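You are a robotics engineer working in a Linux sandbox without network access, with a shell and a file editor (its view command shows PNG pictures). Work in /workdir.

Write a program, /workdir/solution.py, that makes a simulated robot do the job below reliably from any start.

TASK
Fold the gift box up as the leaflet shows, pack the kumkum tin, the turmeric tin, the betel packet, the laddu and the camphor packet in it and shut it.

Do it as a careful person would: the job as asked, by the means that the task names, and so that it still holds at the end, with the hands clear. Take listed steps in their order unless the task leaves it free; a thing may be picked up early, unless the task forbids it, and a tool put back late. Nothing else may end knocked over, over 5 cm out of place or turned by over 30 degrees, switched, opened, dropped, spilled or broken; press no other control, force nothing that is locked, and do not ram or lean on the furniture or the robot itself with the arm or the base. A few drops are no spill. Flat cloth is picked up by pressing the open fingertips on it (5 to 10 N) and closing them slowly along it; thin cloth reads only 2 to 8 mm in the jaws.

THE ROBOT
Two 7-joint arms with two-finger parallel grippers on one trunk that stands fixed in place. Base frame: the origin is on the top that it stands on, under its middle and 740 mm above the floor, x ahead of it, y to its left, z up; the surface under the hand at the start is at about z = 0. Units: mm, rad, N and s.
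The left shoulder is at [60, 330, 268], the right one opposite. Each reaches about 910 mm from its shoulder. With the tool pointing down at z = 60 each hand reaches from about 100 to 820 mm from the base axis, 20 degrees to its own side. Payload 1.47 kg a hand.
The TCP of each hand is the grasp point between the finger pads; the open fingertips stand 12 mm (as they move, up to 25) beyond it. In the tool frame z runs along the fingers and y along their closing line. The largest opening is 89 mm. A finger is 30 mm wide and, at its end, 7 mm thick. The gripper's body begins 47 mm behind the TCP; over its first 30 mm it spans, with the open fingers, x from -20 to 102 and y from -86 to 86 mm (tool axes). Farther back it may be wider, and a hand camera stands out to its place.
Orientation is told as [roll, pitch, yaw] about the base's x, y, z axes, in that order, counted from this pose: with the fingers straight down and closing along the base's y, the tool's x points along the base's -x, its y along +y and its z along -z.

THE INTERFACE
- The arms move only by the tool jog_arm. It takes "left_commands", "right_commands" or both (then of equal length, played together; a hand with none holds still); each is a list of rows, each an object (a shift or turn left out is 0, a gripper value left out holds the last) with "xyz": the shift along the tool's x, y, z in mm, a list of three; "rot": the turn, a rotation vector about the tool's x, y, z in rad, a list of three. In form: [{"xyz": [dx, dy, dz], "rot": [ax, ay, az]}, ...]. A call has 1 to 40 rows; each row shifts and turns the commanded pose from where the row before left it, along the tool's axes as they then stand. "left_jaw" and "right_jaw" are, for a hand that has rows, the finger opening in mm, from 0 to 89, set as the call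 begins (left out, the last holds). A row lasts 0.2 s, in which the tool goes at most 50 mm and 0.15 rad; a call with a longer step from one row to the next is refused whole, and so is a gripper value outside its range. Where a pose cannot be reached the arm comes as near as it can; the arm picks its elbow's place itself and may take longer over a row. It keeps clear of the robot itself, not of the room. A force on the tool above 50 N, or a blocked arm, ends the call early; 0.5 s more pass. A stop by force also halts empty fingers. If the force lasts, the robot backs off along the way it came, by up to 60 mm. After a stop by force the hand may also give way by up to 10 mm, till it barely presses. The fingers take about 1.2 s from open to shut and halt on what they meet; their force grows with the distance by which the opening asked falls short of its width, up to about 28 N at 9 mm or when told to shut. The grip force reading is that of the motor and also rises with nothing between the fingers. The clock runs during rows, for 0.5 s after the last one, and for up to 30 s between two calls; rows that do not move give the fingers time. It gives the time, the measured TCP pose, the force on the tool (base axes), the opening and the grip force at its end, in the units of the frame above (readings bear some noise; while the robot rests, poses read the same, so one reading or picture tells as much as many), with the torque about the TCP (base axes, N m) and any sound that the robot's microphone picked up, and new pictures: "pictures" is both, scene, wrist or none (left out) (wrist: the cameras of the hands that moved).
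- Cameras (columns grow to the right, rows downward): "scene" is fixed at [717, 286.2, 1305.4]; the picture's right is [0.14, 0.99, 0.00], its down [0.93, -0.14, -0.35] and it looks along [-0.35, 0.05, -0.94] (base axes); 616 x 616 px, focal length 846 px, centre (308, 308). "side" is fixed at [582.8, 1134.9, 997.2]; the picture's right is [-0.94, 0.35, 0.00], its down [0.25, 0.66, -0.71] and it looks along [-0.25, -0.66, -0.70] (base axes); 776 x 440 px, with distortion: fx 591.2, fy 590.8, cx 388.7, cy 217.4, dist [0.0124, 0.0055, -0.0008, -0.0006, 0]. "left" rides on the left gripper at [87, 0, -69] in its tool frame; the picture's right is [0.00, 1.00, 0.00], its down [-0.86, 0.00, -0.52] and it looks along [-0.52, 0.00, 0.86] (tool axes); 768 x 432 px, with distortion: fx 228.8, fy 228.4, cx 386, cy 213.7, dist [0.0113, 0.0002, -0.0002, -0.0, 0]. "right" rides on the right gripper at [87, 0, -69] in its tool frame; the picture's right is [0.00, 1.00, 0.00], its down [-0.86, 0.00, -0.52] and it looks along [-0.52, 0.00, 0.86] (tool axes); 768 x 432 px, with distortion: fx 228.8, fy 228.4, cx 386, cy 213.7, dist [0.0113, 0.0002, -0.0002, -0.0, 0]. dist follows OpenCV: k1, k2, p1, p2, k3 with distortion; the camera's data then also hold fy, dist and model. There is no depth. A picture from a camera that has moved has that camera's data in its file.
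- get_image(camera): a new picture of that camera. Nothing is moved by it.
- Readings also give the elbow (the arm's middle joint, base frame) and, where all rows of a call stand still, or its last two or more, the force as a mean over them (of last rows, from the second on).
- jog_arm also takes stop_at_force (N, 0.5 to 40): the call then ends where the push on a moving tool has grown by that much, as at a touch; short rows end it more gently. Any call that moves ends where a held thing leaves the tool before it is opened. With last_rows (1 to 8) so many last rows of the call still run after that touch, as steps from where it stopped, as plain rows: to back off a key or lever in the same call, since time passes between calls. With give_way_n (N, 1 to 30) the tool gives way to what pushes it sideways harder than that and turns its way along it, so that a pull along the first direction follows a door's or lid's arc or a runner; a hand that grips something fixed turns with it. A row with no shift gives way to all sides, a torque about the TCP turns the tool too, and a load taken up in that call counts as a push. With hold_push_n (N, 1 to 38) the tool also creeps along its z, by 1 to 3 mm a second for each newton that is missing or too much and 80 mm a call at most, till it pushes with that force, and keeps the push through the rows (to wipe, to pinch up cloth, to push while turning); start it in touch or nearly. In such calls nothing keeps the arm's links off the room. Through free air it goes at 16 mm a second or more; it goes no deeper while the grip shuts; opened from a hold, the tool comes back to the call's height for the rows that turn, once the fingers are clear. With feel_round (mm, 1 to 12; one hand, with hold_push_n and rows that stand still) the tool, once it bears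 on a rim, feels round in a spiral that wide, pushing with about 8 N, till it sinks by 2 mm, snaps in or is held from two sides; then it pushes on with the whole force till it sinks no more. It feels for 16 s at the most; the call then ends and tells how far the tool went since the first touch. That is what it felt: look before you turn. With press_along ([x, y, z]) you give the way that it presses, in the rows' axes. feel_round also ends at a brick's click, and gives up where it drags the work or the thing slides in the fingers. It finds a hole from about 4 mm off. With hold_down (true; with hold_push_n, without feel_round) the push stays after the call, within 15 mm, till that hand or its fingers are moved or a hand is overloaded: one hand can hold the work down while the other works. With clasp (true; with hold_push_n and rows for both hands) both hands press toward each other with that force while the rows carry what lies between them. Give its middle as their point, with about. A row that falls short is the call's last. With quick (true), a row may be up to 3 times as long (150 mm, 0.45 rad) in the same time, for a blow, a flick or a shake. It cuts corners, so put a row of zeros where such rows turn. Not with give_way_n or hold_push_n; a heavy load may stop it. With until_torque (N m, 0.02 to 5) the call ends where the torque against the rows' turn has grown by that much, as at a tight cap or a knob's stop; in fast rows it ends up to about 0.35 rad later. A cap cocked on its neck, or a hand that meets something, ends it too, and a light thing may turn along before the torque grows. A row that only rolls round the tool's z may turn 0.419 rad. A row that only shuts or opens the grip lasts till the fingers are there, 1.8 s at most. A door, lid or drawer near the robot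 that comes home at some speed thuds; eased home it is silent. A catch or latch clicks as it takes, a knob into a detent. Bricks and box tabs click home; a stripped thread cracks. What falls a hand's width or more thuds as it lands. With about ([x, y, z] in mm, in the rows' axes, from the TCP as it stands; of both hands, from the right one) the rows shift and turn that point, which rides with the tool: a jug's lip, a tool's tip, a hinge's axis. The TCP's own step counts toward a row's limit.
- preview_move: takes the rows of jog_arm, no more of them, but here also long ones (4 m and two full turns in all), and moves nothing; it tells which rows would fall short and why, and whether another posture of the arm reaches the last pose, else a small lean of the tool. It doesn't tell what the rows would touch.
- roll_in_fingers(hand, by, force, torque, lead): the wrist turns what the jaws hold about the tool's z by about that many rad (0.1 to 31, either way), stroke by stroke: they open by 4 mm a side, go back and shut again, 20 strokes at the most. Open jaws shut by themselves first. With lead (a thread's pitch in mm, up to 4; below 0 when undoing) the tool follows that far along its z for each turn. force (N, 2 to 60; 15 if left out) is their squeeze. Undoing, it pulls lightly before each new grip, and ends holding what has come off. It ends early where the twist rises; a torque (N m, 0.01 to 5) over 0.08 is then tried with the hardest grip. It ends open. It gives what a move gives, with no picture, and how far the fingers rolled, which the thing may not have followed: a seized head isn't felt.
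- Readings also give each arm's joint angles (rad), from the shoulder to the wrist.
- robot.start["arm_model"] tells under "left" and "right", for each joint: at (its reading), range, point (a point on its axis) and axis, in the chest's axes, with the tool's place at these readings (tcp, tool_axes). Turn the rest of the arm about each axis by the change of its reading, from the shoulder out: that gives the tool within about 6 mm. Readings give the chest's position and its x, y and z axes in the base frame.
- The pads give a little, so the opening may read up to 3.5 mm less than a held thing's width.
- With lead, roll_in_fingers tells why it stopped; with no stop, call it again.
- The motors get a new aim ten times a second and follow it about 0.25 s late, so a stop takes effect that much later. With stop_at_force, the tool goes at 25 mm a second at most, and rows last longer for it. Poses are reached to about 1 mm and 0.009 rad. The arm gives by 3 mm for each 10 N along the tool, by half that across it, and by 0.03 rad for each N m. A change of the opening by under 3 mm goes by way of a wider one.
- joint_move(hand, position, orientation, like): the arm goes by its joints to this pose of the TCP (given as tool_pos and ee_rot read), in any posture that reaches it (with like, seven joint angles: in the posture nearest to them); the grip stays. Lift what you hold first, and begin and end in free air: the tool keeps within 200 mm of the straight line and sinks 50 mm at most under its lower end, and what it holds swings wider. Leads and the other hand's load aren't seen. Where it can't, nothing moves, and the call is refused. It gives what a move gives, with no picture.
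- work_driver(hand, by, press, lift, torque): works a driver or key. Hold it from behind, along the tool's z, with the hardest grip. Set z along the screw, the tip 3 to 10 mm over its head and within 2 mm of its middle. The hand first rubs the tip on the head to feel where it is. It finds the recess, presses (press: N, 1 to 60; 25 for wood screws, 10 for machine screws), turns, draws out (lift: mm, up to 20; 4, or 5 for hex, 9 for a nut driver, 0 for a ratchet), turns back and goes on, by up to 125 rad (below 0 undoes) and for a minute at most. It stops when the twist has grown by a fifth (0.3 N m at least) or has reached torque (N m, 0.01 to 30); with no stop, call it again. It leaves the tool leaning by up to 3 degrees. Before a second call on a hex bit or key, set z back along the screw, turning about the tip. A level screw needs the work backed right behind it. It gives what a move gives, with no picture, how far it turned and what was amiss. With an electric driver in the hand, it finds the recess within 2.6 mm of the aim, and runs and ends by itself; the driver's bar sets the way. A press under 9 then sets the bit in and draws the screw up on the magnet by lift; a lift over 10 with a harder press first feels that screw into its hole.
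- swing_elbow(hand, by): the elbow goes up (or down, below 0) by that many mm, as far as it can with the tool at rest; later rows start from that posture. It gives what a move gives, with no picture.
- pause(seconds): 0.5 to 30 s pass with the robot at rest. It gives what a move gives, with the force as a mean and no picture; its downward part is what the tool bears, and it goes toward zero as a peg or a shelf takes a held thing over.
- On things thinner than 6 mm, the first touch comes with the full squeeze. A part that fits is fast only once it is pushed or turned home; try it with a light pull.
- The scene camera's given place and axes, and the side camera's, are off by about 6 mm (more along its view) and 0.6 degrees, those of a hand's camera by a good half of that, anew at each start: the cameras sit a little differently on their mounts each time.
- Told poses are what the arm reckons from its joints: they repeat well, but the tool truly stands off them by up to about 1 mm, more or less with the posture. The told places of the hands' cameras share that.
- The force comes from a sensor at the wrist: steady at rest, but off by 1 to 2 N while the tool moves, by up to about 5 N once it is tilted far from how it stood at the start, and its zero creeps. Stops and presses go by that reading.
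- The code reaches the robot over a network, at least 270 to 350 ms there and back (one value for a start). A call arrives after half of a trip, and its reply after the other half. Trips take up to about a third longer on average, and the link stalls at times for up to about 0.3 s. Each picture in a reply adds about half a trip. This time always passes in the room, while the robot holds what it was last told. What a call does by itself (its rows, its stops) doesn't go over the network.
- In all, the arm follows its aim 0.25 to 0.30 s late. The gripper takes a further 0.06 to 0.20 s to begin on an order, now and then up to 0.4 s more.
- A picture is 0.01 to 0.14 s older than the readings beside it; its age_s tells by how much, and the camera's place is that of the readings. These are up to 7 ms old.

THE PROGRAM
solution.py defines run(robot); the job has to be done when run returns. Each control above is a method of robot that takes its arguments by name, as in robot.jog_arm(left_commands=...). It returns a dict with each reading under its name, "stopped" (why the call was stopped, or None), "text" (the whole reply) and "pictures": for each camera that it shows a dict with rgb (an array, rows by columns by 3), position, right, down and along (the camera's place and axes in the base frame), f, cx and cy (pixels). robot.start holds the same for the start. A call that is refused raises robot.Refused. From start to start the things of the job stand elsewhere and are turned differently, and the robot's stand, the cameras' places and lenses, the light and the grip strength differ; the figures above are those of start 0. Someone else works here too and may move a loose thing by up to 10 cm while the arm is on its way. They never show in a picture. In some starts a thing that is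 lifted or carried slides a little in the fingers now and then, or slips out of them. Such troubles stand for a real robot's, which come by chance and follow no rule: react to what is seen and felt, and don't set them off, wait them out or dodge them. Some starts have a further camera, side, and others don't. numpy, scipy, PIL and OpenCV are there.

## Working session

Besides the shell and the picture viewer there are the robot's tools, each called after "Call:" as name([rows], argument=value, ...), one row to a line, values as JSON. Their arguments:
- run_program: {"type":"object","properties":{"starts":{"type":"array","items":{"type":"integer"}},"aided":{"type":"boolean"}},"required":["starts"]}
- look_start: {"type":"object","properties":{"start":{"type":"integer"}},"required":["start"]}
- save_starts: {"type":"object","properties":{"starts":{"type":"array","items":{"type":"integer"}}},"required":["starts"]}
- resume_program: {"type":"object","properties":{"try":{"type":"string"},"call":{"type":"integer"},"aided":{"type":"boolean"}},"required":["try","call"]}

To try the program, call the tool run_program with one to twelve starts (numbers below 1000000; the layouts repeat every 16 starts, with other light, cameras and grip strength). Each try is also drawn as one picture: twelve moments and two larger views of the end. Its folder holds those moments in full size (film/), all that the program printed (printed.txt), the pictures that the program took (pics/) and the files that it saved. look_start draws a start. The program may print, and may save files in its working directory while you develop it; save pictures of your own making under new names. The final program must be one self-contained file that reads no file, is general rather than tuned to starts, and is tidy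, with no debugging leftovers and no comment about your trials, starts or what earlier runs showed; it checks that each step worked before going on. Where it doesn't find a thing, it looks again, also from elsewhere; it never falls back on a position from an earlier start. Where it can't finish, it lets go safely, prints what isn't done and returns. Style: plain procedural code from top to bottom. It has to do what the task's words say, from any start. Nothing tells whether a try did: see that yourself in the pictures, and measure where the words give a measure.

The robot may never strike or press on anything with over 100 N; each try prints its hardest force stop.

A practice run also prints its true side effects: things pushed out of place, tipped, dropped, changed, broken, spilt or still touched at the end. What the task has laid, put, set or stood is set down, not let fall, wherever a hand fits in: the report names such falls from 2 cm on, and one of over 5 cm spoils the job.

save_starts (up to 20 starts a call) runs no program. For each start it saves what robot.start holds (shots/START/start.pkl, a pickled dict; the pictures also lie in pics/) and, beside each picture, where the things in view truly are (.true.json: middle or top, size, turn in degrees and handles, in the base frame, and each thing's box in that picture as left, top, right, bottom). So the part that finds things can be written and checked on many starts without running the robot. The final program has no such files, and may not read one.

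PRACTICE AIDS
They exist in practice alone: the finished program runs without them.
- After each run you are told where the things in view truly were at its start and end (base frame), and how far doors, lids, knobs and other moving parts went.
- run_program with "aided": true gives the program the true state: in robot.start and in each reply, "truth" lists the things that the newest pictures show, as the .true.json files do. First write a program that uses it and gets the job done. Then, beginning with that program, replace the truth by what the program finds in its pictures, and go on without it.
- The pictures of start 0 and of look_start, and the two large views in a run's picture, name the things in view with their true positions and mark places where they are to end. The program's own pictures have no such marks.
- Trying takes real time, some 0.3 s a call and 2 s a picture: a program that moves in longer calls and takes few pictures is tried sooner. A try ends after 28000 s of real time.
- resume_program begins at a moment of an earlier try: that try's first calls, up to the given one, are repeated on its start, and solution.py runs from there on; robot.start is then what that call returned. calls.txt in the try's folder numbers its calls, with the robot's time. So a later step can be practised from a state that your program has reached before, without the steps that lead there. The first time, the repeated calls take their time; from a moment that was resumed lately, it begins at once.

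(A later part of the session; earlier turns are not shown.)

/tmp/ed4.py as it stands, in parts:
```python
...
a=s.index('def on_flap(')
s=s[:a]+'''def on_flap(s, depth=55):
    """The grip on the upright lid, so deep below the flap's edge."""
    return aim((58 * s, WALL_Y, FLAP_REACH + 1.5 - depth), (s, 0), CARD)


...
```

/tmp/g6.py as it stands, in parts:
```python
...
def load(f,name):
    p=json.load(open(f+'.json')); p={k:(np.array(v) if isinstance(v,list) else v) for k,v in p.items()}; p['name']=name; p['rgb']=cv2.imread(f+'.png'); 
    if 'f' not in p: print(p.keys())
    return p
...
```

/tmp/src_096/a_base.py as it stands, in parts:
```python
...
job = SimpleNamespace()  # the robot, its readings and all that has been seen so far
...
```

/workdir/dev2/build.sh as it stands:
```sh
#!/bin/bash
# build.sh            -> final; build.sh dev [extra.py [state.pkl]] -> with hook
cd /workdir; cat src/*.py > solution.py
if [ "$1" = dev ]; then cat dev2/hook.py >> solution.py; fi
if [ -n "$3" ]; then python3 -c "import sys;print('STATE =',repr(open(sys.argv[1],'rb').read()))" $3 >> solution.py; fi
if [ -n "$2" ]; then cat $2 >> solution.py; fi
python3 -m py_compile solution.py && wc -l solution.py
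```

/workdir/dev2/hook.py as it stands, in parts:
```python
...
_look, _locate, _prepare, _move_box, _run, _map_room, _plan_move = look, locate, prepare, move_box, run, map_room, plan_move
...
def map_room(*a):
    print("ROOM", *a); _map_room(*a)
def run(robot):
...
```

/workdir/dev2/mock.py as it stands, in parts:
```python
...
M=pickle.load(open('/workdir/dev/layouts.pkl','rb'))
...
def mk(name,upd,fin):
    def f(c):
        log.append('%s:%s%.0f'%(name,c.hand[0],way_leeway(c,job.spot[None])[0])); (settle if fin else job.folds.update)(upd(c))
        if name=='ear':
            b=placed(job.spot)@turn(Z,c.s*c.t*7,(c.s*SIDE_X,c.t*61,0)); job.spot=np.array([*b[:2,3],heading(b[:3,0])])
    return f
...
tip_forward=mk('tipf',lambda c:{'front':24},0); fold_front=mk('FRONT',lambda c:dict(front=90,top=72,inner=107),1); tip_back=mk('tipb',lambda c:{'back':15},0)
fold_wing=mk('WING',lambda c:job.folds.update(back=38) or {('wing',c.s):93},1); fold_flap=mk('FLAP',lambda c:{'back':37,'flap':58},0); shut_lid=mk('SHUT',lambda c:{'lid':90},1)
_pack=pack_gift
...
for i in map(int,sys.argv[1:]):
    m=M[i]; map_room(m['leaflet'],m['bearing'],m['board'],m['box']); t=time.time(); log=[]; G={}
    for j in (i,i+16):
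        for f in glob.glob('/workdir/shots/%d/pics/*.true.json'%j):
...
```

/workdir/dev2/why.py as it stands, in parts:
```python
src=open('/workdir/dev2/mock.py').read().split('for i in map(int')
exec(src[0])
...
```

```bash
cd /workdir; cat src/g_fold.py src/i_pack.py
```

```text
# ---------------------------------------------------------------- taking hold of the box and moving it

def on_side(s, y, facing, out, z, opening=CARD, lean=0, flank=0):
    """A pose at side s, so far out from its hinge, the hand leaning over the floor."""
    return aim((s * (SIDE_X + out), y, z), (0, facing), opening, lean, (-s, 0), flank)


def on_front(x, facing, out=-3.5, z=20, opening=10, lean=0, flank=0):
    """A pose at the front wall, so far out from its hinge, the hand leaning over the floor."""
    return aim((x, -WALL_Y - out, z), (facing, 0), opening, lean, (0, 1), flank)


def pinch(hand, poses, what, least=0.5, most=7, pace=5, rest=3):
    """Shuts the jaws while going through poses, and checks that they hold what they should."""
    work(hand, poses, jaw=0, pace=pace, rest=rest)
    if not least < reading(hand, "grip_width") < most:
        jog(hand, [], rest=3)
    if not least < reading(hand, "grip_width") < most:
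        raise Stuck(f"the {hand} hand missed {what}")


def let_go(hand, opening=40):
    jog(hand, [], jaw=opening, rest=2)
    rise(hand)


def pinch_side(hand, s, facing, z=18):
    """Takes a side deep between the fingers, which stands it upright."""
    reach = WALL_H * cos(job.folds["side", s])
    opening, low = max(reach + 30, 42), np.interp(reach, (10, 45), (z, 9))
    work(hand, [raised(on_side(s, 0, facing, reach / 2 + 2, 0), 75)], jaw=opening)
    work(hand, [on_side(s, 0, facing, reach / 2 + 2, low, opening)], pace=30)
    pinch(hand, [on_side(s, 0, facing, 0, low + 1), on_side(s, 0, facing, 0, z)], "a side")
    job.folds["side", s] = max(job.folds["side", s], 50)


def pinch_front(hand, x, facing, out=-3.5, opening=40, z=20):
    """Takes the finished front wall between the fingers, which also draws the box under them."""
    work(hand, [raised(on_front(x, facing, out), 75)], jaw=opening)
    work(hand, [on_front(x, facing, out, z)], pace=30)
    pinch(hand, [on_front(x, facing, z=z)], "the front wall", 6, 13, pace=3)


def press_down(hand, pose, force, above=75):
    """Sets the fingertips down at a pose and leaves them pressing with about that force."""
    work(hand, [raised(pose, above), shift(5 * Z) @ pose])
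    if not touch_down(hand, 13):
        raise Stuck(f"the {hand} hand found nothing to press on")
    for _ in range(6):
        lack = force - reading(hand, "contact_force")[2]
        if lack < 3:
            return
        jog(hand, [shift(-Z * min(6, lack / 2.2)) @ job.aims[hand]], pace=3, rest=1)
    raise Stuck(f"the {hand} hand could not press firmly")


def box_grips():
    """The ways to take hold of the box as it now is; the flat blank can only be drawn along under the fingertips."""
    grips = []
    for hand in HANDS:
        for facing in BOTH:
            grips += [way(hand, [on_side(s, 0, facing, 0, 18)], at="side", s=s, facing=facing, turns=True)
                      for s in BOTH if job.folds["side", s] >= HALF_UP]
            if "front" in job.settled:
                grips.append(way(hand, [on_front(0, facing)], at="front", facing=facing, turns=True))
    return grips or [way(hand, [aim((x, y, CARD), facing)], dislike=np.hypot(x, y) / 20, at="floor", turns=False)
                     for hand in HANDS for x, y in ((0, 0), (60, 35), (-60, 35), (0, 130)) for facing in ((1, 0), (-1, 0), (0, 1), (0, -1))]


def move_box(grip, route, lift):
    """Takes the box by a grip and slides it along the route, or carries it at a height."""
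    hand, z, manner = grip.hand, 29 if job.packed else 18, dict(pace=25, holding=True)
    if grip.at == "side":
        pinch_side(hand, grip.s, grip.facing, z)
    elif grip.at == "front":
        pinch_front(hand, 0, grip.facing, z=z)
    else:
        jog(hand, [], jaw=0, rest=1)
        press_down(hand, grip.keys[hand][0], 12)
        manner = dict(pace=4, hold_push_n=12)
    hold = aim_in_box(hand)
    path = [job.aims[hand], *(shift(lift * Z) @ placed(spot) @ hold for spot in (job.spot, *route[1:])), placed(route[-1]) @ hold]
    try:
        jog(hand, path, **manner)
    except Stuck:
        if lift:
            jog(hand, path[nearest(path, job.aims[hand])::-1], pace=25)
        raise
    job.spot = route[-1]
    let_go(hand, 0 if grip.at == "floor" else 36)
    look(hand)


def approach(choice, onward=()):
    """Brings a way's hand above the box for a close look, and tells whether the box is where it was."""
    keys, job.way = placed(job.spot) @ choice.keys[choice.hand], choice
    make_room(choice.hand, np.array([*keys, *onward]))
    travel(choice.hand, keys[0])
    if choice.hand in job.untried_cameras:
        try_camera(choice.hand)
    return box_in_place(choice.hand)


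def prepare(ways, later=()):
    """Moves the box till one of the ways has room, and gives that way with its hand above the box."""
    for _ in range(10):
        choice, room = best_way(ways)
        grip = None
        if room < ENOUGH:
            grips, lift = box_grips(), 0
            grip, route, reached = plan_move(ways, later, grips, lift)
            if reached < 0 and not job.packed and grips[0].turns:
                carry = plan_move(ways, later, grips, CARRY_HEIGHT)
                if carry[2] > reached + 10:
                    (grip, route, reached), lift = carry, CARRY_HEIGHT
        if grip:
            if approach(grip, shift(lift * Z) @ placed(route) @ grip.keys[grip.hand][0]):
                move_box(grip, route, lift)
        elif room < TOO_TIGHT:
            break
        elif approach(choice):
            return choice
    raise Stuck("there is no room to work on the box")


# ---------------------------------------------------------------- the sides and their ears

HALF_UP, STANDING = 42, 76  # angles of a side
SIDE_DOUBT = {("side", s): range(0, 97, 6) for s in BOTH}


def lift_ways(sides):
    return [way(hand, [on_side(s, y, facing, 12, 0, 89), on_side(s, y, facing, 60, 0), on_side(s, y, facing, 6, 15, 75, 23),
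                       on_side(s, y, facing, 22, 38, 12, 40), on_side(s, y, facing, 0, 110)],
                rests=[(s * 150, y)], lifts=(*sorted((s * 100, s * 153)), -118, 118), dislike=abs(y) / 5, s=s, y=y, facing=facing)
            for hand in HANDS for s in sides for facing in BOTH for y in (0, 25, -25)]


def prise_side(choice):
    """One finger pins the floor while the other catches the side's edge and prises it up a little."""
    hand = choice.hand

    def heel(out, z, opening, lean):
        return on_side(choice.s, choice.y, choice.facing, out - 33.5, z, opening, lean, opening / 2)

    jog(hand, [], jaw=89, rest=1)
    press_down(hand, heel(0, CARD, 89, -2.2), 15, above=25)
    level = aim_in_box(hand)[2, 3] - heel(0, 0, 89, -2.2)[2, 3]
    work(hand, [heel(2, level, 84, -2.2)], jaw=73, rest=2)
    work(hand, [heel(5, level - 1 - lean / 10, 79 - lean / 5, lean) for lean in np.linspace(-1, 10, 15)])
    work(hand, [heel(5 + 4 * part, level - 2 - 1.3 * part, 77 - 6 * part, 10 + 12 * part) for part in np.linspace(0, 1, 15)], jaw=69, rest=5)
    work(hand, [heel(2, 10, 89, 16), heel(0, 35, 89, 0)], jaw=89, rest=1)
    job.folds["side", choice.s] = max(job.folds["side", choice.s] + 3, 6)
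    look(hand)


def gather_side(choice):
    """Shuts the fingers over a side that is off the table, so that it rises between them; tells whether it did."""
    def over_side(out, z, opening):
        return on_side(choice.s, choice.y, choice.facing, out, z, opening)

    hand, opening = choice.hand, WALL_H + 12
    jog(hand, [], jaw=opening, rest=1)
    press_down(hand, over_side(25, CARD, opening), 11, above=40)
    level = aim_in_box(hand)[2, 3] - over_side(25, 0, opening)[2, 3]
    work(hand, [over_side(28, level + 2, 52)], jaw=0, rest=2)
    work(hand, [over_side(38, 15, 12)], pace=5)
    return 1 < reading(hand, "grip_width") < 30


def lift_side(choice):
    """Works a side off the table and bends it half up."""
    hand, s = choice.hand, choice.s
    before = job.folds["side", s]
    for _ in range(3):
        for _ in range(3):
            if job.folds["side", s] < 17:
                prise_side(choice)
        if gather_side(choice):
            break
        let_go(hand, 89)
        look(hand)
        job.folds["side", s] = min(job.folds["side", s], 10)
    else:
        raise Stuck("a side would not come off the table")
    gap = reading(hand, "grip_width")
    tips, slope = carried(in_box(hand), [Z * fingertip(gap)])[0], 0.3
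    for _ in range(20):
        slope = np.arcsin(np.clip((tips[2] + gap * np.tan(slope) - CARD) / WALL_H, 0, 0.8))
    hinge, hold = (tips[0] + s * (gap / 2 - WALL_H * np.cos(slope)) * (gap > 7), 0, CARD / 2), aim_in_box(hand)
    work(hand, [turn(-s * Y, angle, hinge) @ hold for angle in range(8, 41, 8)], rest=5)
    jog(hand, [], jaw=70, rest=2)
    clear = on_side(s, choice.y, choice.facing, 25, 60, 70)
    work(hand, [clear, raised(clear, travel_height())])
    job.folds["side", s] = 48
    look(hand, doubt=SIDE_DOUBT)
    if job.folds["side", s] < min(before + 15, HALF_UP):
        raise Stuck("a side sank back")


def crease_path(s, facing, z, leans):
    """A hand that holds a side at height z as it leans the side inward."""
    return [turn(-s * Y, lean, (s * SIDE_X, 0, CARD / 2)) @ on_side(s, 0, facing, 0, z) for lean in leans]


def flatten_path(s, facing, angles):
    """A leaning, slightly open hand as its outer fingertip presses a side down to these angles."""
    return [on_side(s, 0, facing, 39 * cos(angle) + 1.5 * sin(angle), 1.5 + 39 * sin(angle) - 1.5 * cos(angle), 11, 44, -5.5)
            for angle in angles]


def crease_ways(sides):
    return [way(hand, [on_side(s, 0, facing, 20, 10), *crease_path(s, facing, 38, (0, 44)), *flatten_path(s, facing, [162])], s=s, facing=facing)
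            for hand in HANDS for s in sides for facing in BOTH]


def crease_side(choice):
    """Bends a side far past upright, so that it springs back to square."""
    hand, s, facing, leans = choice.hand, choice.s, choice.facing, np.linspace(0, 44, 7)
    pinch_side(hand, s, facing)
    work(hand, crease_path(s, facing, 18, leans[:-1]), rest=3, holding=True)
    work(hand, crease_path(s, facing, 18, leans[-3::-1]))
    work(hand, [on_side(s, 0, facing, 4, 18)], jaw=40, rest=2)
    work(hand, [on_side(s, 0, facing, 4, 38, 40)])
    pinch(hand, crease_path(s, facing, 38, [0]), "a side", pace=2)
    work(hand, crease_path(s, facing, 38, leans), holding=True)
    work(hand, flatten_path(s, facing, [134]), jaw=11, rest=2)
    work(hand, flatten_path(s, facing, np.linspace(134, 162, 6)), rest=15)
    work(hand, [*flatten_path(s, facing, (148, 134)), *crease_path(s, facing, 38, leans[::-1])])
    let_go(hand, 30)
    job.folds["side", s] = 88
    look(hand, doubt=SIDE_DOUBT)
    if job.folds["side", s] < STANDING:
        raise Stuck("a side does not stand up")
    settle({("side", s): 88})


def ear_path(s, t, facing, angles):
    hinge = (s * SIDE_X, t * 61, 0)
    return [turn(Z, s * t * angle, hinge) @ on_side(s, t * 97, facing, 0, 27) for angle in angles]


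def ear_ways(ears):
    return [way(hand, ear_path(s, t, facing, (0, 30, 60, 90, 125, 155)), s=s, t=t, facing=facing)
            for hand in HANDS for _, s, t in ears for facing in BOTH]


def fold_ear(choice):
    """Rolls an ear in and well past square, bearing down a little so that the box does not spin with it."""
    hand, s, t = choice.hand, choice.s, choice.t
    hinge, start = (s * SIDE_X, t * 61, 0), ear_path(s, t, choice.facing, [0])[0]
    beside = shift(X * s * 12) @ start
    work(hand, [raised(beside, 75)], jaw=70)
    work(hand, [beside], pace=30)
    pinch(hand, [start], "an ear", pace=3)
    work(hand, [turn(t * X, 2, hinge) @ pose for pose in ear_path(s, t, choice.facing, np.linspace(0, 155, 20))], rest=15, holding=True)
    work(hand, ear_path(s, t, choice.facing, np.linspace(148, 90, 8)))
    let_go(hand, 30)
    box = placed(job.spot) @ turn(Z, s * t * 7, hinge)
    job.spot, job.folds["ear", s, t] = np.array([*box[:2, 3], heading(box[:3, 0])]), 83
    look(hand, doubt={("ear", s, t): (0, 30, 83)})
    if job.folds["ear", s, t] < 60:
        raise Stuck("an ear did not stay in")
    settle({("ear", s, t): 85})


# ---------------------------------------------------------------- packing the gifts

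SEEN = 0.5  # the score from which a gift counts as seen
GRIP_HEIGHT, OVER_WALLS = 4, 70  # of the fingertips: above a gift's foot, and above the table while carrying


def spot_gift(pictures, gift, near, reach):
    """Notes where the pictures show a gift, and tells whether they do."""
    spot, score = find_gift(pictures, gift, near, reach)
    job.gifts.pop(gift, None)
    if score > SEEN:
        job.gifts[gift] = spot
    return score > SEEN


def seek(gift):
    """Looks for the gifts from above the board, then from other places, till this one is seen."""
    board, box = job.board[:3, 3], placed(job.spot)[:3, 3]
    for hand, part in [(hand, part) for part in (0, 1, 0.5) for hand in sorted(HANDS, key=lambda hand: np.linalg.norm(BASE[hand] - board))]:
        if not overlook(hand, board + part * (box - board)):
            continue
        pictures = [take("scene"), take(hand)]
        spot, score = find_board(pictures)
        if score > 1.2:
            note_board(spot)
        for other in GIFTS:
            if other not in job.packed:
                spot_gift(pictures, other, job.board[:3, 3], 130)
        if gift in job.gifts or spot_gift(pictures, gift, (board + box) / 2, np.linalg.norm(board - box) / 2 + 250):
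            return
    raise Stuck(f"the {gift} cannot be found")


def finger_room(poses, opening, gift):
    """The gap that a hand keeps from the box and the other gifts as it comes down to each pose."""
    points = [box_rims(np.array([*job.spot, *(job.folds[name] for name in HINGES)]))[0]]
    points += [carried(gift_poses(spot[None])[0], gift_outline(other) + 18 * Z) for other, spot in job.gifts.items() if other != gift]
    points = np.concatenate(points)
    points = points[(points[:, 2] > 10) & (np.linalg.norm(points[:, :2] - job.gifts[gift][:2], axis=1) < 200)]
    fingers = [(x, s * (opening / 2 + 4 + max(-z, 0) / 2), z) for x in (-10, 0, 10) for s in BOTH for z in (16, 4, -8, -20)]
    balls, radii = np.concatenate([fingers, HAND_BALLS[1:4]]), np.append([5] * len(fingers), RADII[1:4])
    return np.min([(np.linalg.norm(carried(shift(z * Z) @ poses, balls)[:, :, None] - points, axis=-1) - radii[:, None]).min((1, 2), initial=99)
                   for z in (0, 25, 50)], 0)


def best_grip(hand, gift):
    """The best grip that a hand has on a gift: its pose, the gift's measures between and along the fingers, and its leeway."""
    (length, width, _), frame = GIFTS[gift][0], gift_poses(job.gifts[gift][None])[0]
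    yaws, leans = lattice(range(0, 360, 90 if "packet" in gift else 15), (0, 10, -10, 20, -20, 30, -30)).T
    spans = np.where(yaws % 180 == 90, width, length)
    poses = np.array([frame @ turn(Z, yaw) @ aim((0, 0, GRIP_HEIGHT + 13 * abs(sin(lean))), (0, 1), span, lean, (0, 1))
                      for yaw, lean, span in zip(yaws, leans, spans)])
    rooms = np.min([leeway(hand, poses), leeway(hand, shift(OVER_WALLS * Z) @ poses), ENOUGH + 2 * finger_room(poses, length + 12, gift)], 0)
    effort = np.abs(posture(hand, poses)[0][:, 6] - posture(hand, job.aims[hand])[0][6]) / 30
    best = np.argmax(np.minimum(rooms, 25) + np.minimum(rooms, ENOUGH) - 0.8 * np.abs(leans) - (length - spans) - effort)
    return SimpleNamespace(pose=poses[best], span=spans[best], depth=length + width - spans[best], room=rooms[best])


def in_place(gift, facing, span, depth):
    """The hand as it sets a gift into its place in the box, the fingers closing along the box."""
    x, front = GIFTS[gift][2]
    return aim((x, front + depth / 2, CARD + GRIP_HEIGHT), (0, facing), span)


def pack_ways(gift):
    grips = {hand: best_grip(hand, gift) for hand in HANDS}
    best = min(max(grip.room for grip in grips.values()), ENOUGH + 10)
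    return [way(hand, [in_place(gift, facing, grip.span, grip.depth)], dislike=2 * max(best - grip.room, 0), gift=gift, facing=facing)
            for hand, grip in grips.items() for facing in BOTH if grip.room > best - 20]


def reach_gift(hand, gift, end):
    """Brings the open hand down round a gift, after a close look at whether it is still there, and gives the grip."""
    grip = best_grip(hand, gift)
    for _ in range(4):
        hover = shift(OVER_WALLS * Z) @ grip.pose
        make_room(hand, [grip.pose, *sweep(hand, hover, raised(end, OVER_WALLS))])
        travel(hand, hover)
        jog(hand, [hover], jaw=grip.span + 16)
        if not spot_gift([take("scene"), take(hand)], gift, job.gifts[gift], 130):
            raise Stuck(f"the {gift} is no longer there")
        grip = best_grip(hand, gift)
        if grip.room < TOO_TIGHT:
            raise Stuck(f"the {hand} hand cannot get at the {gift}")
        offset, rotation = map(np.linalg.norm, difference(hover, shift(OVER_WALLS * Z) @ grip.pose))
        if offset < 20 and rotation < 0.6:
            jog(hand, [shift(40 * Z) @ grip.pose], jaw=grip.span + 12, pace=20, rest=1)
            if not lower(hand, grip.pose):
                raise Stuck(f"the fingers met something above the {gift}")
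            return grip
    raise Stuck(f"the {gift} does not keep still")


def lower(hand, pose, holding=False):
    """Goes down to a pose, stopping at a touch, and tells whether it came near it."""
    if jog(hand, [pose], pace=4, stop_at_force=4, holding=holding)["stopped"]:
        jog(hand, [shift(3 * Z) @ job.aims[hand]], holding=holding)
    return measured(hand)[2, 3] < pose[2, 3] + 11


def take_gently(hand, gift, span):
    """Shuts the jaws step by step till they hold a gift with the force that it bears."""
    force, opening = GIFTS[gift][1], span + 4 - GIFTS[gift][1] / 2
    while opening > span - 12 - force / 3:
        jog(hand, [], jaw=opening, rest=3)
        lack = force - reading(hand, "gripper_force")
        if lack < force / 4:
            return
        opening -= lack / 3.3
    raise Stuck(f"the {hand} hand missed the {gift}")


def holds(hand):
    return reading(hand, "gripper_force") > 1.5 and reading(hand, "grip_width") > 12


def carry(hand, end):
    """Takes a gift to the place above a pose: just over the walls or, where the lid is in the way, over that."""
    for height in (OVER_WALLS, travel_height()):
        path = passage(hand, raised(end, height), height)[1]
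        if not within(placed(job.spot) @ shift(175 * Y), path[:, :3, 3], 200, 125).any():
            break
    jog(hand, path, pace=35, holding=True)


def set_down(hand, pose):
    """Lowers a gift till it stands, and lets go of it."""
    jog(hand, [raised(pose, OVER_WALLS - 8)], pace=20, holding=True)
    if not lower(hand, shift(9 * Z) @ pose, holding=True):
        raise Stuck("something is in the way of a gift")
    jog(hand, [shift(-2 * Z) @ pose], pace=0.8, stop_at_force=1.5, holding=True)
    if not holds(hand):
        raise Stuck("a gift slipped before it stood")
    jog(hand, [], jaw=reading(hand, "grip_width") + 8, rest=2)
    jog(hand, [shift(30 * Z) @ job.aims[hand]], pace=10)
    rise(hand)


def pack_gift(choice):
    """Takes a gift from where it is and stands it in its place in the box; failing that, back where it was."""
    hand, gift = choice.hand, choice.gift
    grip = reach_gift(hand, gift, placed(job.spot) @ choice.keys[hand][0])
    place = in_place(gift, choice.facing, grip.span, grip.depth)
    del job.gifts[gift]
    take_gently(hand, gift, grip.span)
    try:
        carry(hand, placed(job.spot) @ place)
        if not box_in_place(hand):
            raise Stuck("the box has been moved")
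        set_down(hand, placed(job.spot) @ place)
    except Stuck:
        jog(hand, [], rest=2)
        if holds(hand):
            carry(hand, grip.pose)
            set_down(hand, grip.pose)
        raise
    job.packed.append(gift)
    job.gifts[gift] = np.array([*(placed(job.spot) @ place)[:2, 3], job.spot[2] + 90 * (grip.span < grip.depth)])
```

```bash
cd /workdir; cat src/h_walls.py
```

```text
# ---------------------------------------------------------------- the front wall

FRONT_REACH = 109  # from the front hinge to the free edge of the inner wall
FRONT_DOUBT = {"front": range(0, 91, 6), "top": range(0, 91, 15), "inner": range(0, 91, 15)}


def tip_forward_path(s, facing):
    """With its camera to the front, the hand starts out leaning back."""
    grip = turn(X, 22 * min(facing, 0), (0, -38, 14)) @ on_side(s, -38, facing, 0, 14)
    return [turn(X, angle, (0, -WALL_Y, 0)) @ grip for angle in np.linspace(0, 50, 8)]


def tip_forward_ways():
    return [way(hand, tip_forward_path(s, facing)[::7], rests=[(-60, -140), (60, -140)], lifts=(-140, 140, -171, END_Y), s=s, facing=facing)
            for hand in HANDS for s in BOTH for facing in BOTH]


def tip_forward(choice):
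    """Tips the box over its front hinge, so that the front panels are left standing off the table."""
    hand, path = choice.hand, tip_forward_path(choice.s, choice.facing)
    work(hand, [raised(path[0], 75)], jaw=44)
    work(hand, path[:1], pace=30)
    pinch(hand, [], "a side")
    work(hand, path[1:], rest=10, holding=True)
    work(hand, path[-2::-1])
    let_go(hand)
    job.folds["front"] = 24
    look(hand, doubt={"front": range(0, 41, 4)})
    if job.folds["front"] < 16:
        raise Stuck("the front wall lies flat again")


def over_wall(x, z):
    return aim((x, -WALL_Y + 5, z), (0, 1))


def front_ways():
    ways = []
    for s in BOTH:
        x = 60 * s
        roller = [on_front(x, s, 125, 22, 0), on_front(x, s, 7, 100, 0), on_front(x, s, -24, 20, 0, 12), on_front(x, s, -16, 56, 44, -42)]
        prop = aim((-35 * s, 35, CARD), (0, 1), 44)
        ways += [way(hand, [*roller, on_front(x, s, z=8), on_front(x, s, z=75)], [prop] * 4 + [over_wall(-66 * s, 57)] * 2,
                     lifts=(-100, 100, -171, 0), s=s, prop=prop) for hand in HANDS]
    return ways


def roll_front(hand, s):
    """With one closed hand, raises the front wall and rolls its top and the inner wall over into the box."""
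    def corner(out, z, lean=0, flank=7):
        return on_front(60 * s, s, out, z, 0, lean, flank)

    def at_edge(angle):
        below = 24 - 12 * (angle - 24) / 66
        return corner(FRONT_REACH * cos(angle) + 1.5 * sin(angle), 1.5 + FRONT_REACH * sin(angle) - below)

    def over_top(angle):
        return corner(-7 * (angle - 90) / 90 + 39 * cos(angle) + 1.5 * sin(angle), 52.5 + 42.5 * sin(angle) - 1.5 * cos(angle))

    start = np.clip(job.folds["front"], 19, 60)
    outside = shift(-20 * Y) @ at_edge(start)
    work(hand, [raised(outside, 110)], jaw=0)
    work(hand, [outside], pace=20)
    work(hand, [at_edge(start)], pace=2, stop_at_force=2)
    work(hand, [at_edge(angle) for angle in np.linspace(start + 5, 90, 13)] + [over_top(angle) for angle in range(100, 171, 10)])
    work(hand, [corner(-6 - 36 * cos(angle), 55 - 36 * sin(angle), 0.27 * max(angle - 30, 0), -7) for angle in range(0, 76, 15)], pace=6)
    work(hand, [corner(-35, 30), corner(-40, 125)], pace=20)
    job.folds.update(front=49, top=50, inner=30)


def squeeze_front(hand, s):
    """Gathers the sprung front wall and inner wall between the fingers and presses them together."""
    def outer_pad(out, z, opening, lean=0):
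        return on_front(60 * s, s, out, z, opening, lean, -opening / 2)

    work(hand, [raised(outer_pad(44, 0, 80), 125)], jaw=80)
    work(hand, [outer_pad(44, 29, 80)])
    work(hand, [outer_pad(51 * cos(angle) + 1.5, 29 + 51 * (sin(angle) - sin(51)), 80) for angle in np.linspace(51, 90, 7)], pace=8)
    work(hand, [outer_pad(0, 41, 80, lean) for lean in range(-7, -43, -7)], rest=1)
    for opening in (62, 44):
        work(hand, [outer_pad(0, 42, opening, -42)], jaw=opening, rest=1)
    if reading(hand, "grip_width") > 50:
        raise Stuck("the inner wall is not bent far enough")
    upright = ((0, 42, -34), (1, 42, -27), (1.5, 42, -20), (3, 38, -17), (4, 34, -14), (7, 31, -9), (11, 29, -4), (17, 25, 0))
    work(hand, [outer_pad(out, z, 44, lean) for out, z, lean in upright], pace=4, rest=1)
    work(hand, [outer_pad(5, 22, 26)], jaw=26, pace=3, rest=1)
    work(hand, [outer_pad(3, 9, 26)], pace=4, rest=1)
    work(hand, [outer_pad(1.5, 8, 12)], jaw=0, pace=4, rest=30)
    if reading(hand, "grip_width") > 11:
        jog(hand, [], rest=30)
    if not 6 < reading(hand, "grip_width") < 12:
        raise Stuck("the inner wall does not lie against the front wall")


def click_front(hand, s):
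    """One hand presses the wall top down while the other eases its pinch, so that the tabs slide into their slots."""
    prop = OTHER[hand]
    work(prop, [raised(aim_in_box(prop), 80)])
    work(prop, [over_wall(-66 * s, 80)], jaw=0, rest=2)
    press_down(prop, over_wall(-66 * s, 57), 35)
    for pinches in (3, 2, 1, 0):
        for opening in (4, 7.2):
            jog(hand, [], jaw=opening, rest=3)
        work(hand, [on_front(60 * s, s, -5, 8, 26)], jaw=26, rest=2)
        if job.clicks >= 2 or pinches == 0:
            break
        work(hand, [on_front(60 * s, s, -4.5, 8, 12)], jaw=0, rest=20)
    work(hand, [on_front(60 * s, s, z=75), on_front(100 * s, s, z=110)])
    rise(prop)
    if job.clicks < 2:
        raise Stuck("the tabs did not click")


def fold_front(choice):
    """One hand pins the floor down while the other folds the double front wall."""
    hand, prop, s = choice.hand, OTHER[choice.hand], choice.s
    travel(hand, placed(job.spot) @ choice.keys[hand][0])
    travel(prop, placed(job.spot) @ choice.prop, jaw=44)
    press_down(prop, choice.prop, 28)
    look(hand)
    if job.folds["top"] + job.folds["inner"] < 60:
        roll_front(hand, s)
        look(hand)
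    squeeze_front(hand, s)
    job.folds.update(front=90, top=72, inner=107)
    click_front(hand, s)
    settle({"front": 90, "top": 72, "inner": 107, ("ear", 1, -1): 90, ("ear", -1, -1): 90})
    look(hand)


# ---------------------------------------------------------------- the back wall, the lid's wings and its flap

LID_REACH, FLAP_REACH = FLAP_Y - WALL_Y, END_Y - WALL_Y  # from the back hinge to the flap's hinge and to its edge
LID_DOUBT = {"back": range(10, 71, 5)}
FLAP_DOUBT = LID_DOUBT | {"flap": (0, 30, 58, 80)}


def tip_back_path(s):
    return [turn(-X, angle, (0, WALL_Y, 0)) @ on_front(50 * s, s) for angle in np.linspace(0, 55, 8)]


def tip_back_ways():
    return [way(hand, tip_back_path(s)[::7], rests=[(-60, 200), (60, 200)], lifts=(-140, 140, -WALL_Y, END_Y), s=s)
            for hand in HANDS for s in BOTH]


def tip_back(choice):
    """Tips the tray over its back hinge, so that the lid is left standing off the table."""
    hand, path = choice.hand, tip_back_path(choice.s)
    pinch_front(hand, 50 * choice.s, choice.s)
    work(hand, path[1:], rest=5, holding=True)
    work(hand, path[-2::-1])
    let_go(hand)
    job.folds["back"] = 15
    look(hand, doubt={"back": range(0, 31, 3)})
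    if job.folds["back"] < 9:
        raise Stuck("the back wall lies flat again")


def on_flap(s, depth=55):
    """The grip on the upright lid, so deep below the flap's edge."""
    return aim((58 * s, WALL_Y, FLAP_REACH + 1.5 - depth), (s, 0), CARD)


def at_flap_edge(s, angle, gap=-1, below=None):
    """An open hand with its rear finger behind the flap's edge, when the lid stands at this angle."""
    below = below or np.interp(angle, (20, 60), (30, 20))
    return aim((58 * s, WALL_Y + FLAP_REACH * cos(angle) + gap - 25, 1.5 + FLAP_REACH * sin(angle) - below), (s, 0), 50)


def raising_keys(s):
    """The hand on the tray, at side s, and the other hand as it raises the lid."""
    return [(on_front(50 * s, s), at_flap_edge(-s, angle, 12)) for angle in (np.clip(job.folds["back"], 12, 45), 50, 102)]


def raise_lid(hand, s, depth):
    """One hand holds the tray; the other catches the flap's edge, swings the back wall and lid upright and takes hold of them."""
    holder, start = OTHER[hand], np.clip(job.folds["back"], 12, 45)
    pinch_front(hand, 50 * s, s)
    travel(holder, placed(job.spot) @ at_flap_edge(-s, start, 12), jaw=50)
    work(holder, [at_flap_edge(-s, start, 12)], pace=30)
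    work(holder, [at_flap_edge(-s, angle) for angle in np.linspace(start, 98, 16)], rest=3)
    job.folds.update(back=90)
    work(holder, [at_flap_edge(-s, 90, 0, 22), at_flap_edge(-s, 90, 0, depth - 3)])
    pinch(holder, [on_flap(-s, depth)], "the lid")


def on_wing(s, sideways, out, ahead, z=122):
    """A closed hand beside wing s of the upright lid, its camera to the side or to the front."""
    point = (s * (WING_X + out), WALL_Y - ahead, z)
    return aim(point, (s, 0), 0, 34.4, (0, -1)) if sideways else aim(point, (0, -1), 0, 19, (0.28 * s, -0.17))


def wing_path(s, sideways, angles):
    across, along = (15, 6) if sideways else (7, 15)
    radii = np.interp(angles, (0, 60, 90, 125), (31, 33, 26, 33))
    return [on_wing(s, sideways, radius * cos(angle) + 1.5 * sin(angle) + across,
                    radius * sin(angle) - 1.5 * cos(angle) + along * np.interp(angle, (70, 110), (-1, 1)))
            for angle, radius in zip(angles, radii)]


def behind_wing(s, sideways):
    return shift((2 * s, 26 if sideways else 16, 0)) @ wing_path(s, sideways, [0])[0]


def wing_ways(wings):
    """On its way between the tray and the wing, the hand keeps more or less wide of the arm that holds the lid."""
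    ways = []
    for s, sideways, wide in lattice(wings, (0, 1), (30, 100)).astype(int):
        detour = [on_front((50 + out) * s, s, 3, z) for out, z in ((0, 75), (wide, 130), (wide, 265))]
        descent = [shift(z * Z) @ behind_wing(s, sideways) for z in (140, 70, 0)]
        pairs = raising_keys(s) + [(pose, on_flap(-s)) for pose in (*detour[1:], *descent, *wing_path(s, sideways, [170]))]
        ways += [way(hand, *zip(*pairs), lifts=(-140, 140, 0, END_Y), s=s, sideways=sideways, detour=detour) for hand in HANDS]
    return ways


def fold_wing(choice):
    """While the other hand holds the lid upright, this one sweeps a wing round to the front and well past square."""
    hand, holder, s, sideways = choice.hand, OTHER[choice.hand], choice.s, choice.sideways
    raise_lid(hand, s, 55)
    jog(hand, [], jaw=36, rest=2)
    work(hand, choice.detour)
    travel(hand, placed(job.spot) @ behind_wing(s, sideways), jaw=0)
    work(hand, [behind_wing(s, sideways)])
    work(hand, wing_path(s, sideways, [*np.linspace(0, 90, 7), *np.linspace(100, 170, 6)]), rest=16)
    work(hand, [*wing_path(s, sideways, [120]), on_wing(s, sideways, 35, 45), on_wing(s, sideways, 40, 70, 250)])
    travel(hand, placed(job.spot) @ choice.detour[2], jaw=50)
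    work(hand, choice.detour[1:2])
    pinch_front(hand, 50 * s, s, 8, 50)
    jog(holder, [], jaw=50, rest=3)
    work(holder, [*(at_flap_edge(-s, angle) for angle in np.linspace(80, 44, 6)), at_flap_edge(-s, 42, 14)])
    job.folds.update({"back": 38, ("wing", s): 97})
    rise(holder)
    let_go(hand, 36)
    look(hand, holder, doubt=LID_DOUBT | {("wing", s): (0, 45, 97)})
    if job.folds["wing", s] < 70:
        raise Stuck("a wing of the lid did not stay in")
    settle({("wing", s): 93})


def flap_path(s, moves):
    """The flap, held near its hinge, as the lid is laid back to each angle and the hand leans forward."""
    hinge = np.array([0, WALL_Y, LID_REACH + 1.5])
    return [shift(LID_REACH * np.array([0, cos(angle), sin(angle) - 1])) @ turn(X, lean, hinge) @ on_flap(s, 33) for angle, lean in moves]


def flap_ways():
    return [way(hand, *zip(*raising_keys(s), (on_front(50 * s, s), *flap_path(-s, [(22, 48)]))), lifts=(-140, 140, 0, END_Y), s=s)
            for hand in HANDS for s in BOTH]


def fold_flap(choice):
    """Holds the flap upright and lays the lid back under it, so that it is bent well past square."""
    hand, holder, s = choice.hand, OTHER[choice.hand], choice.s
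    raise_lid(hand, s, 33)
    work(holder, flap_path(-s, [*np.linspace((90, 0), (25, 15), 8), *np.linspace((25, 15), (22, 48), 5)]), rest=7, holding=True)
    work(holder, flap_path(-s, np.linspace((22, 48), (45, 15), 6)))
    jog(holder, [], jaw=30, rest=2)
    jog(holder, [job.aims[holder] @ shift(-60 * Z)])
    job.folds.update(back=37, lid=4, flap=58)
    rise(holder)
    let_go(hand, 36)
    look(hand, holder, doubt=FLAP_DOUBT)
    if job.folds["flap"] < 35:
        raise Stuck("the lid's flap did not stay in")
```

```bash
cd /workdir; python3 - <<'E'
import pickle
R=pickle.load(open('dev2/rooms.pkl','rb')); print(type(R),len(R), R[0].keys())
s=open('dev2/mock.py').read()
s=s.replace("m=M[i]; map_room(m['leaflet'],m['bearing'],m['board'],m['box']);","m=M[i%16]; vars(job).update(pickle.load(open('/workdir/dev2/rooms.pkl','rb'))[i]);")
s=s.replace("for j in (i,i+16):","for j in (i%16,i%16+16):")
s=s.replace("shut_lid=mk('SHUT',lambda c:{'lid':90},1)","shut_lid=mk('SHUT',lambda c:{'lid':90,'back':90},0); press_lid=mk('press',lambda c:{'lid':90},1)")
open('dev2/mock.py','w').write(s)
s=open('dev2/hook.py').read()
s=s.replace('''    print("ROOM", *a); _map_room(*a)''','''    _map_room(*a); print("ROOM", *a[1:], job.table, job.walls)''')
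open('dev2/hook.py','w').write(s)
E
(python3 dev2/mock.py 11 0 13 4 1 2 3 5 > /tmp/m1.txt 2>&1 &) ; python3 dev2/mock.py 15 8 12 14 6 7 9 10 > /tmp/m2.txt 2>&1; sleep 20; cat /tmp/m1.txt /tmp/m2.txt
```

```text
<class 'dict'> 32 dict_keys(['board', 'board_rim', 'leaflet', 'leaflet_rim', 'room_axes', 'table', 'walls'])
11 t41 calls 81 rows 473 lift:l13 move(rsi n10>[261. 121. 112.]) crease:r24 move(rsi n4>[291.  91. 120.]) lift:r26 crease:r31 ear:r31 ear:l34 ear:r21 move(rsi n4>[255. 115. 120.]) ear:r39 move(rsi n10>[204.  27. 180.]) tipf:r27 move(rsi n10>[249.  87. 127.]) FRONT:r39 move(rfr n7>[219.  72. 172.]) tipb:r33 CARRY(rsi n16>[219. 132. -76.]) WING:r28 move(rsi n11>[ 249.  117. -150.]) WING:l17 FLAP:l17 kum:r31/77 tur:r31/73 bet:r31/18L30 lad:r31/32 cam:r31/21L30 move(rsi n16>[249. 117. -38.]) SHUT:l27 press:r36
0 t44 calls 81 rows 464 lift:r-4 move(rsi n25>[235. 180.  56.]) crease:r33 lift:l23 crease:r45 ear:r50 ear:r44 move(rsi n12>[245. 105. 130.]) ear:l42 move(rsi n22>[200.  92. -19.]) ear:l78 move(rsi n4>[219. 108. -12.]) tipf:l3 move(rsi n3>[204.  93. -19.]) FRONT:r7 tipb:l29 CARRY(lsi n38>[354. 213. 123.]) WING:l30 move(rsi n17>[339. 153.  18.]) WING:r13 FLAP:r21 kum:l55/30 tur:l29/27 bet:l60/60 lad:l77/90 cam:l54/144 move(rfr n6>[279. 138.  -4.]) SHUT:l34 press:r90
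13 t34 calls 82 rows 461 lift:l35 crease:l44 lift:l52 crease:l61 ear:l36 ear:l34 move(rsi n11>[305. 207. 132.]) ear:l35 move(rsi n18>[305. 314.  28.]) ear:l28 move(lsi n4>[288. 322.  20.]) tipf:l22 move(lsi n17>[213.  97. -18.]) FRONT:r8 tipb:l31 move(rfr n3>[228.  82. -25.]) WING:l2 move(rfr n13>[348. 262. -25.]) WING:r20 FLAP:r21 kum:l30/82 tur:l61/70 bet:l35/15L10 lad:l53/65 cam:l66/35 move(rfr n5>[333. 247.  -2.]) SHUT:l45 press:r85
4 t40 calls 106 rows 635 move(rfl n33>[ 307. -206.  166.]) lift:r39 crease:r44 move(rsi n9>[ 397. -236. -149.]) lift:l34 crease:l34 ear:l64 ear:l39 ear:r49 ear:r35 tipf:r38 FRONT:l11 tipb:r18 move(rsi n8>[ 382. -131.  166.]) WING:l24 move(rsi n12>[ 397. -161.   84.]) WING:r35 FLAP:r35 kum:l57/68 tur:l15/72 bet:l40/39 !l[-14. 113. 130. 156.] lad:l69/84 cam:l31/105 move(rfr n20>[ 277. -101. -134.]) SHUT:r30 press:l86
1 t28 calls 82 rows 453 lift:l38 crease:l54 lift:r36 crease:l30 ear:r41 ear:r36 move(rsi n14>[336. 227. 128.]) ear:l42 move(rsi n2>[366. 228. 129.]) ear:r24 tipf:l15 move(rsi n5>[340. 226. 128.]) FRONT:l20 tipb:l31 move(lfr n4>[370. 271. 128.]) WING:l34 move(rsi n14>[400. 241.  38.]) WING:r27 FLAP:r27 kum:l77/91 tur:l59/71 bet:l67/60 lad:l97/79 cam:l55/24L10 move(rfr n7>[325. 241.   8.]) SHUT:l39 press:r86
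2 t64 calls 83 rows 381 move(rfl n8>[147.  31. -82.]) lift:r19 move(rsi n2>[147.  31. -90.]) crease:l22 move(lsi n22>[282. -89.   0.]) lift:r26 crease:r40 ear:r44 ear:r63 ear:l25 move(rsi n15>[ 349. -269.   54.]) ear:r43 move(rsi n37>[ 289. -148. -164.]) tipf:l44 FRONT:l24 tipb:r71 move(rfr n16>[319.  77. 158.]) WING:l21 move(rfr n7>[ 244.   77. -164.]) WING:l29 FLAP:l29 kum:r102/34 tur:r66/34 bet:l91/35L20 lad:l101/26L10 cam:l57/23 move(rfr n4>[ 289.   77. -180.]) SHUT:r36 press:l95
3 t57 calls 81 rows 425 lift:r85 move(rsi n7>[ 473. -668.  -56.]) crease:r39 lift:r26 crease:r53 ear:r87 ear:r50 ear:r101 ear:r38 tipf:r32 CARRY(rsi n54>[265.  53. -26.]) FRONT:r30 tipb:r16 move(rfr n16>[415. -22.  87.]) WING:r38 WING:l43 FLAP:l49 kum:r90/67 tur:r132/34 bet:r124/61 lad:r122/105 cam:r110/106 move(rfr n11>[415. -67. 162.]) SHUT:r38 press:l98
5 t19 calls 89 rows 509 move(lfl n8>[ 302. -132.   90.]) lift:l42 crease:l42 lift:l42 crease:l42 ear:l42 ear:r46 ear:r67 ear:l14 move(rsi n17>[ 272.  -39. -158.]) tipf:r35 FRONT:l26 move(rfr n4>[ 287.   -9. -172.]) tipb:r26 WING:l19 WING:l30 FLAP:l33 kum:r33/69 tur:r33/82 bet:r33/31L10 lad:r33/29 cam:r33/27L20 SHUT:r27 press:r33
15 t49 calls 85 rows 449 lift:r36 crease:r49 lift:r38 crease:r21 ear:r45 ear:r19 move(rsi n10>[ 338. -160.   67.]) ear:r50 ear:l40 move(rsi n16>[317.  27. -30.]) tipf:r35 FRONT:r28 move(rfr n9>[317. -93. -16.]) tipb:l38 WING:r23 move(rfr n3>[ 302. -123.  -23.]) WING:r24 FLAP:r24 kum:r73/55L10 tur:r73/61 bet:r61/60 lad:r73/96 cam:r73/115 move(rfr n4>[ 347. -123.  -16.]) SHUT:l33 press:r33
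8 t33 calls 82 rows 463 move(rfl n5>[ 269.  318. -127.]) lift:l10 move(lsi n17>[329. 213. 120.]) crease:l25 move(rsi n2>[329. 198. 120.]) lift:r19 crease:r39 ear:l59 ear:l52 ear:r14 move(rsi n5>[350. 189. 121.]) ear:r24 tipf:l15 move(rsi n2>[341. 202. 120.]) FRONT:l26 tipb:l46 WING:l21 move(rsi n13>[401. 217.  30.]) WING:r40 FLAP:r42 kum:l83/31 tur:l60/53 bet:l53/60 lad:l90/82 cam:l38/136 move(rfr n5>[356. 217.   0.]) SHUT:l37 press:r100
12 t28 calls 81 rows 418 lift:l36 move(lsi n18>[336. 236. 116.]) crease:l40 move(rsi n3>[336. 206. 124.]) lift:r17 crease:r35 ear:l60 ear:l60 ear:r16 move(rsi n5>[358. 211. 125.]) ear:r22 tipf:l24 FRONT:l13 tipb:l52 WING:l15 move(rsi n14>[408. 224.  34.]) WING:r37 FLAP:r37 kum:l88/82 tur:l29/89 bet:l51/58 lad:l63/79 cam:l38/113 move(rfr n5>[363. 224.   4.]) SHUT:l35 press:r96
14 t34 calls 88 rows 456 lift:r69 crease:r40 lift:l24 crease:l39 ear:r41 ear:l39 ear:l93 move(rsi n8>[ 337. -138.   88.]) ear:l37 move(rsi n18>[ 273.  -72. -158.]) tipf:r66 FRONT:l27 tipb:r28 move(rfr n20>[ 318. -102.  -16.]) WING:r25 WING:r19 FLAP:r25 kum:r25/31L20 tur:r25/25L20 bet:r25/60 lad:r25/19 cam:r25/103 SHUT:l15 press:r25
6 t60 calls 83 rows 481 lift:l39 crease:l62 lift:l19 crease:l33 ear:l52 ear:l98 ear:l41 ear:l16 tipf:l38 CARRY(lsi n36>[ 304.  -45. -150.]) FRONT:l30 move(rfr n10>[ 259.   90. -157.]) tipb:r39 move(rfr n7>[ 304.   -0. -172.]) WING:l25 move(rfr n19>[289. -30. -45.]) WING:r37 FLAP:r25 kum:l71/29L20 tur:l71/54 bet:l71/30 lad:l71/26 cam:l71/109 move(rfr n4>[274.  15. -60.]) SHUT:l27 press:r98
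7 t50 calls 83 rows 396 move(rfl n3>[159. -47. -93.]) lift:l20 crease:r31 move(rsi n16>[ 294. -122.  177.]) lift:r27 crease:l29 ear:r63 ear:r54 ear:l12 move(rsi n7>[ 270.  -47. -175.]) ear:l26 tipf:l32 move(rsi n3>[ 230.  -66. -168.]) FRONT:l23 tipb:r43 move(rfr n10>[320.  54. 162.]) WING:l13 move(rfr n6>[ 260.   24. -175.]) WING:l25 FLAP:l43 kum:r92/43L20 tur:r64/36L10 bet:r81/58 lad:r85/49 cam:r60/47 SHUT:r28 press:r74
9 t40 calls 86 rows 406 lift:l88 crease:l66 lift:l14 crease:l33 ear:l113 ear:l50 ear:r32 move(rsi n6>[325.   2.  54.]) ear:r36 move(rsi n12>[315.  33. -28.]) tipf:r38 FRONT:r26 move(rfr n5>[315. -27.  -5.]) tipb:r52 WING:r18 move(rfr n2>[315. -12. -12.]) WING:r35 FLAP:r37 kum:l49/28L10 tur:l49/24L20 bet:l49/60 lad:l49/39 cam:l45/18L10 SHUT:l13 press:l49
10 t37 calls 81 rows 397 lift:r74 crease:r31 lift:r17 move(rsi n2>[ 514. -618.  -44.]) crease:r48 ear:r76 ear:r50 ear:r111 ear:r38 tipf:r41 CARRY(rsi n54>[260.  73. -22.]) FRONT:r28 move(rsi n16>[410. -17.  83.]) tipb:r47 WING:r40 WING:l19 FLAP:r47 kum:r29/36 tur:r103/64 bet:r43/60 lad:r54/107 cam:r94/111 move(rfr n16>[ 365.   28. -172.]) SHUT:r48 press:l74
```

```bash
cd /workdir; dev2/build.sh dev
```

```text
2016 solution.py
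```

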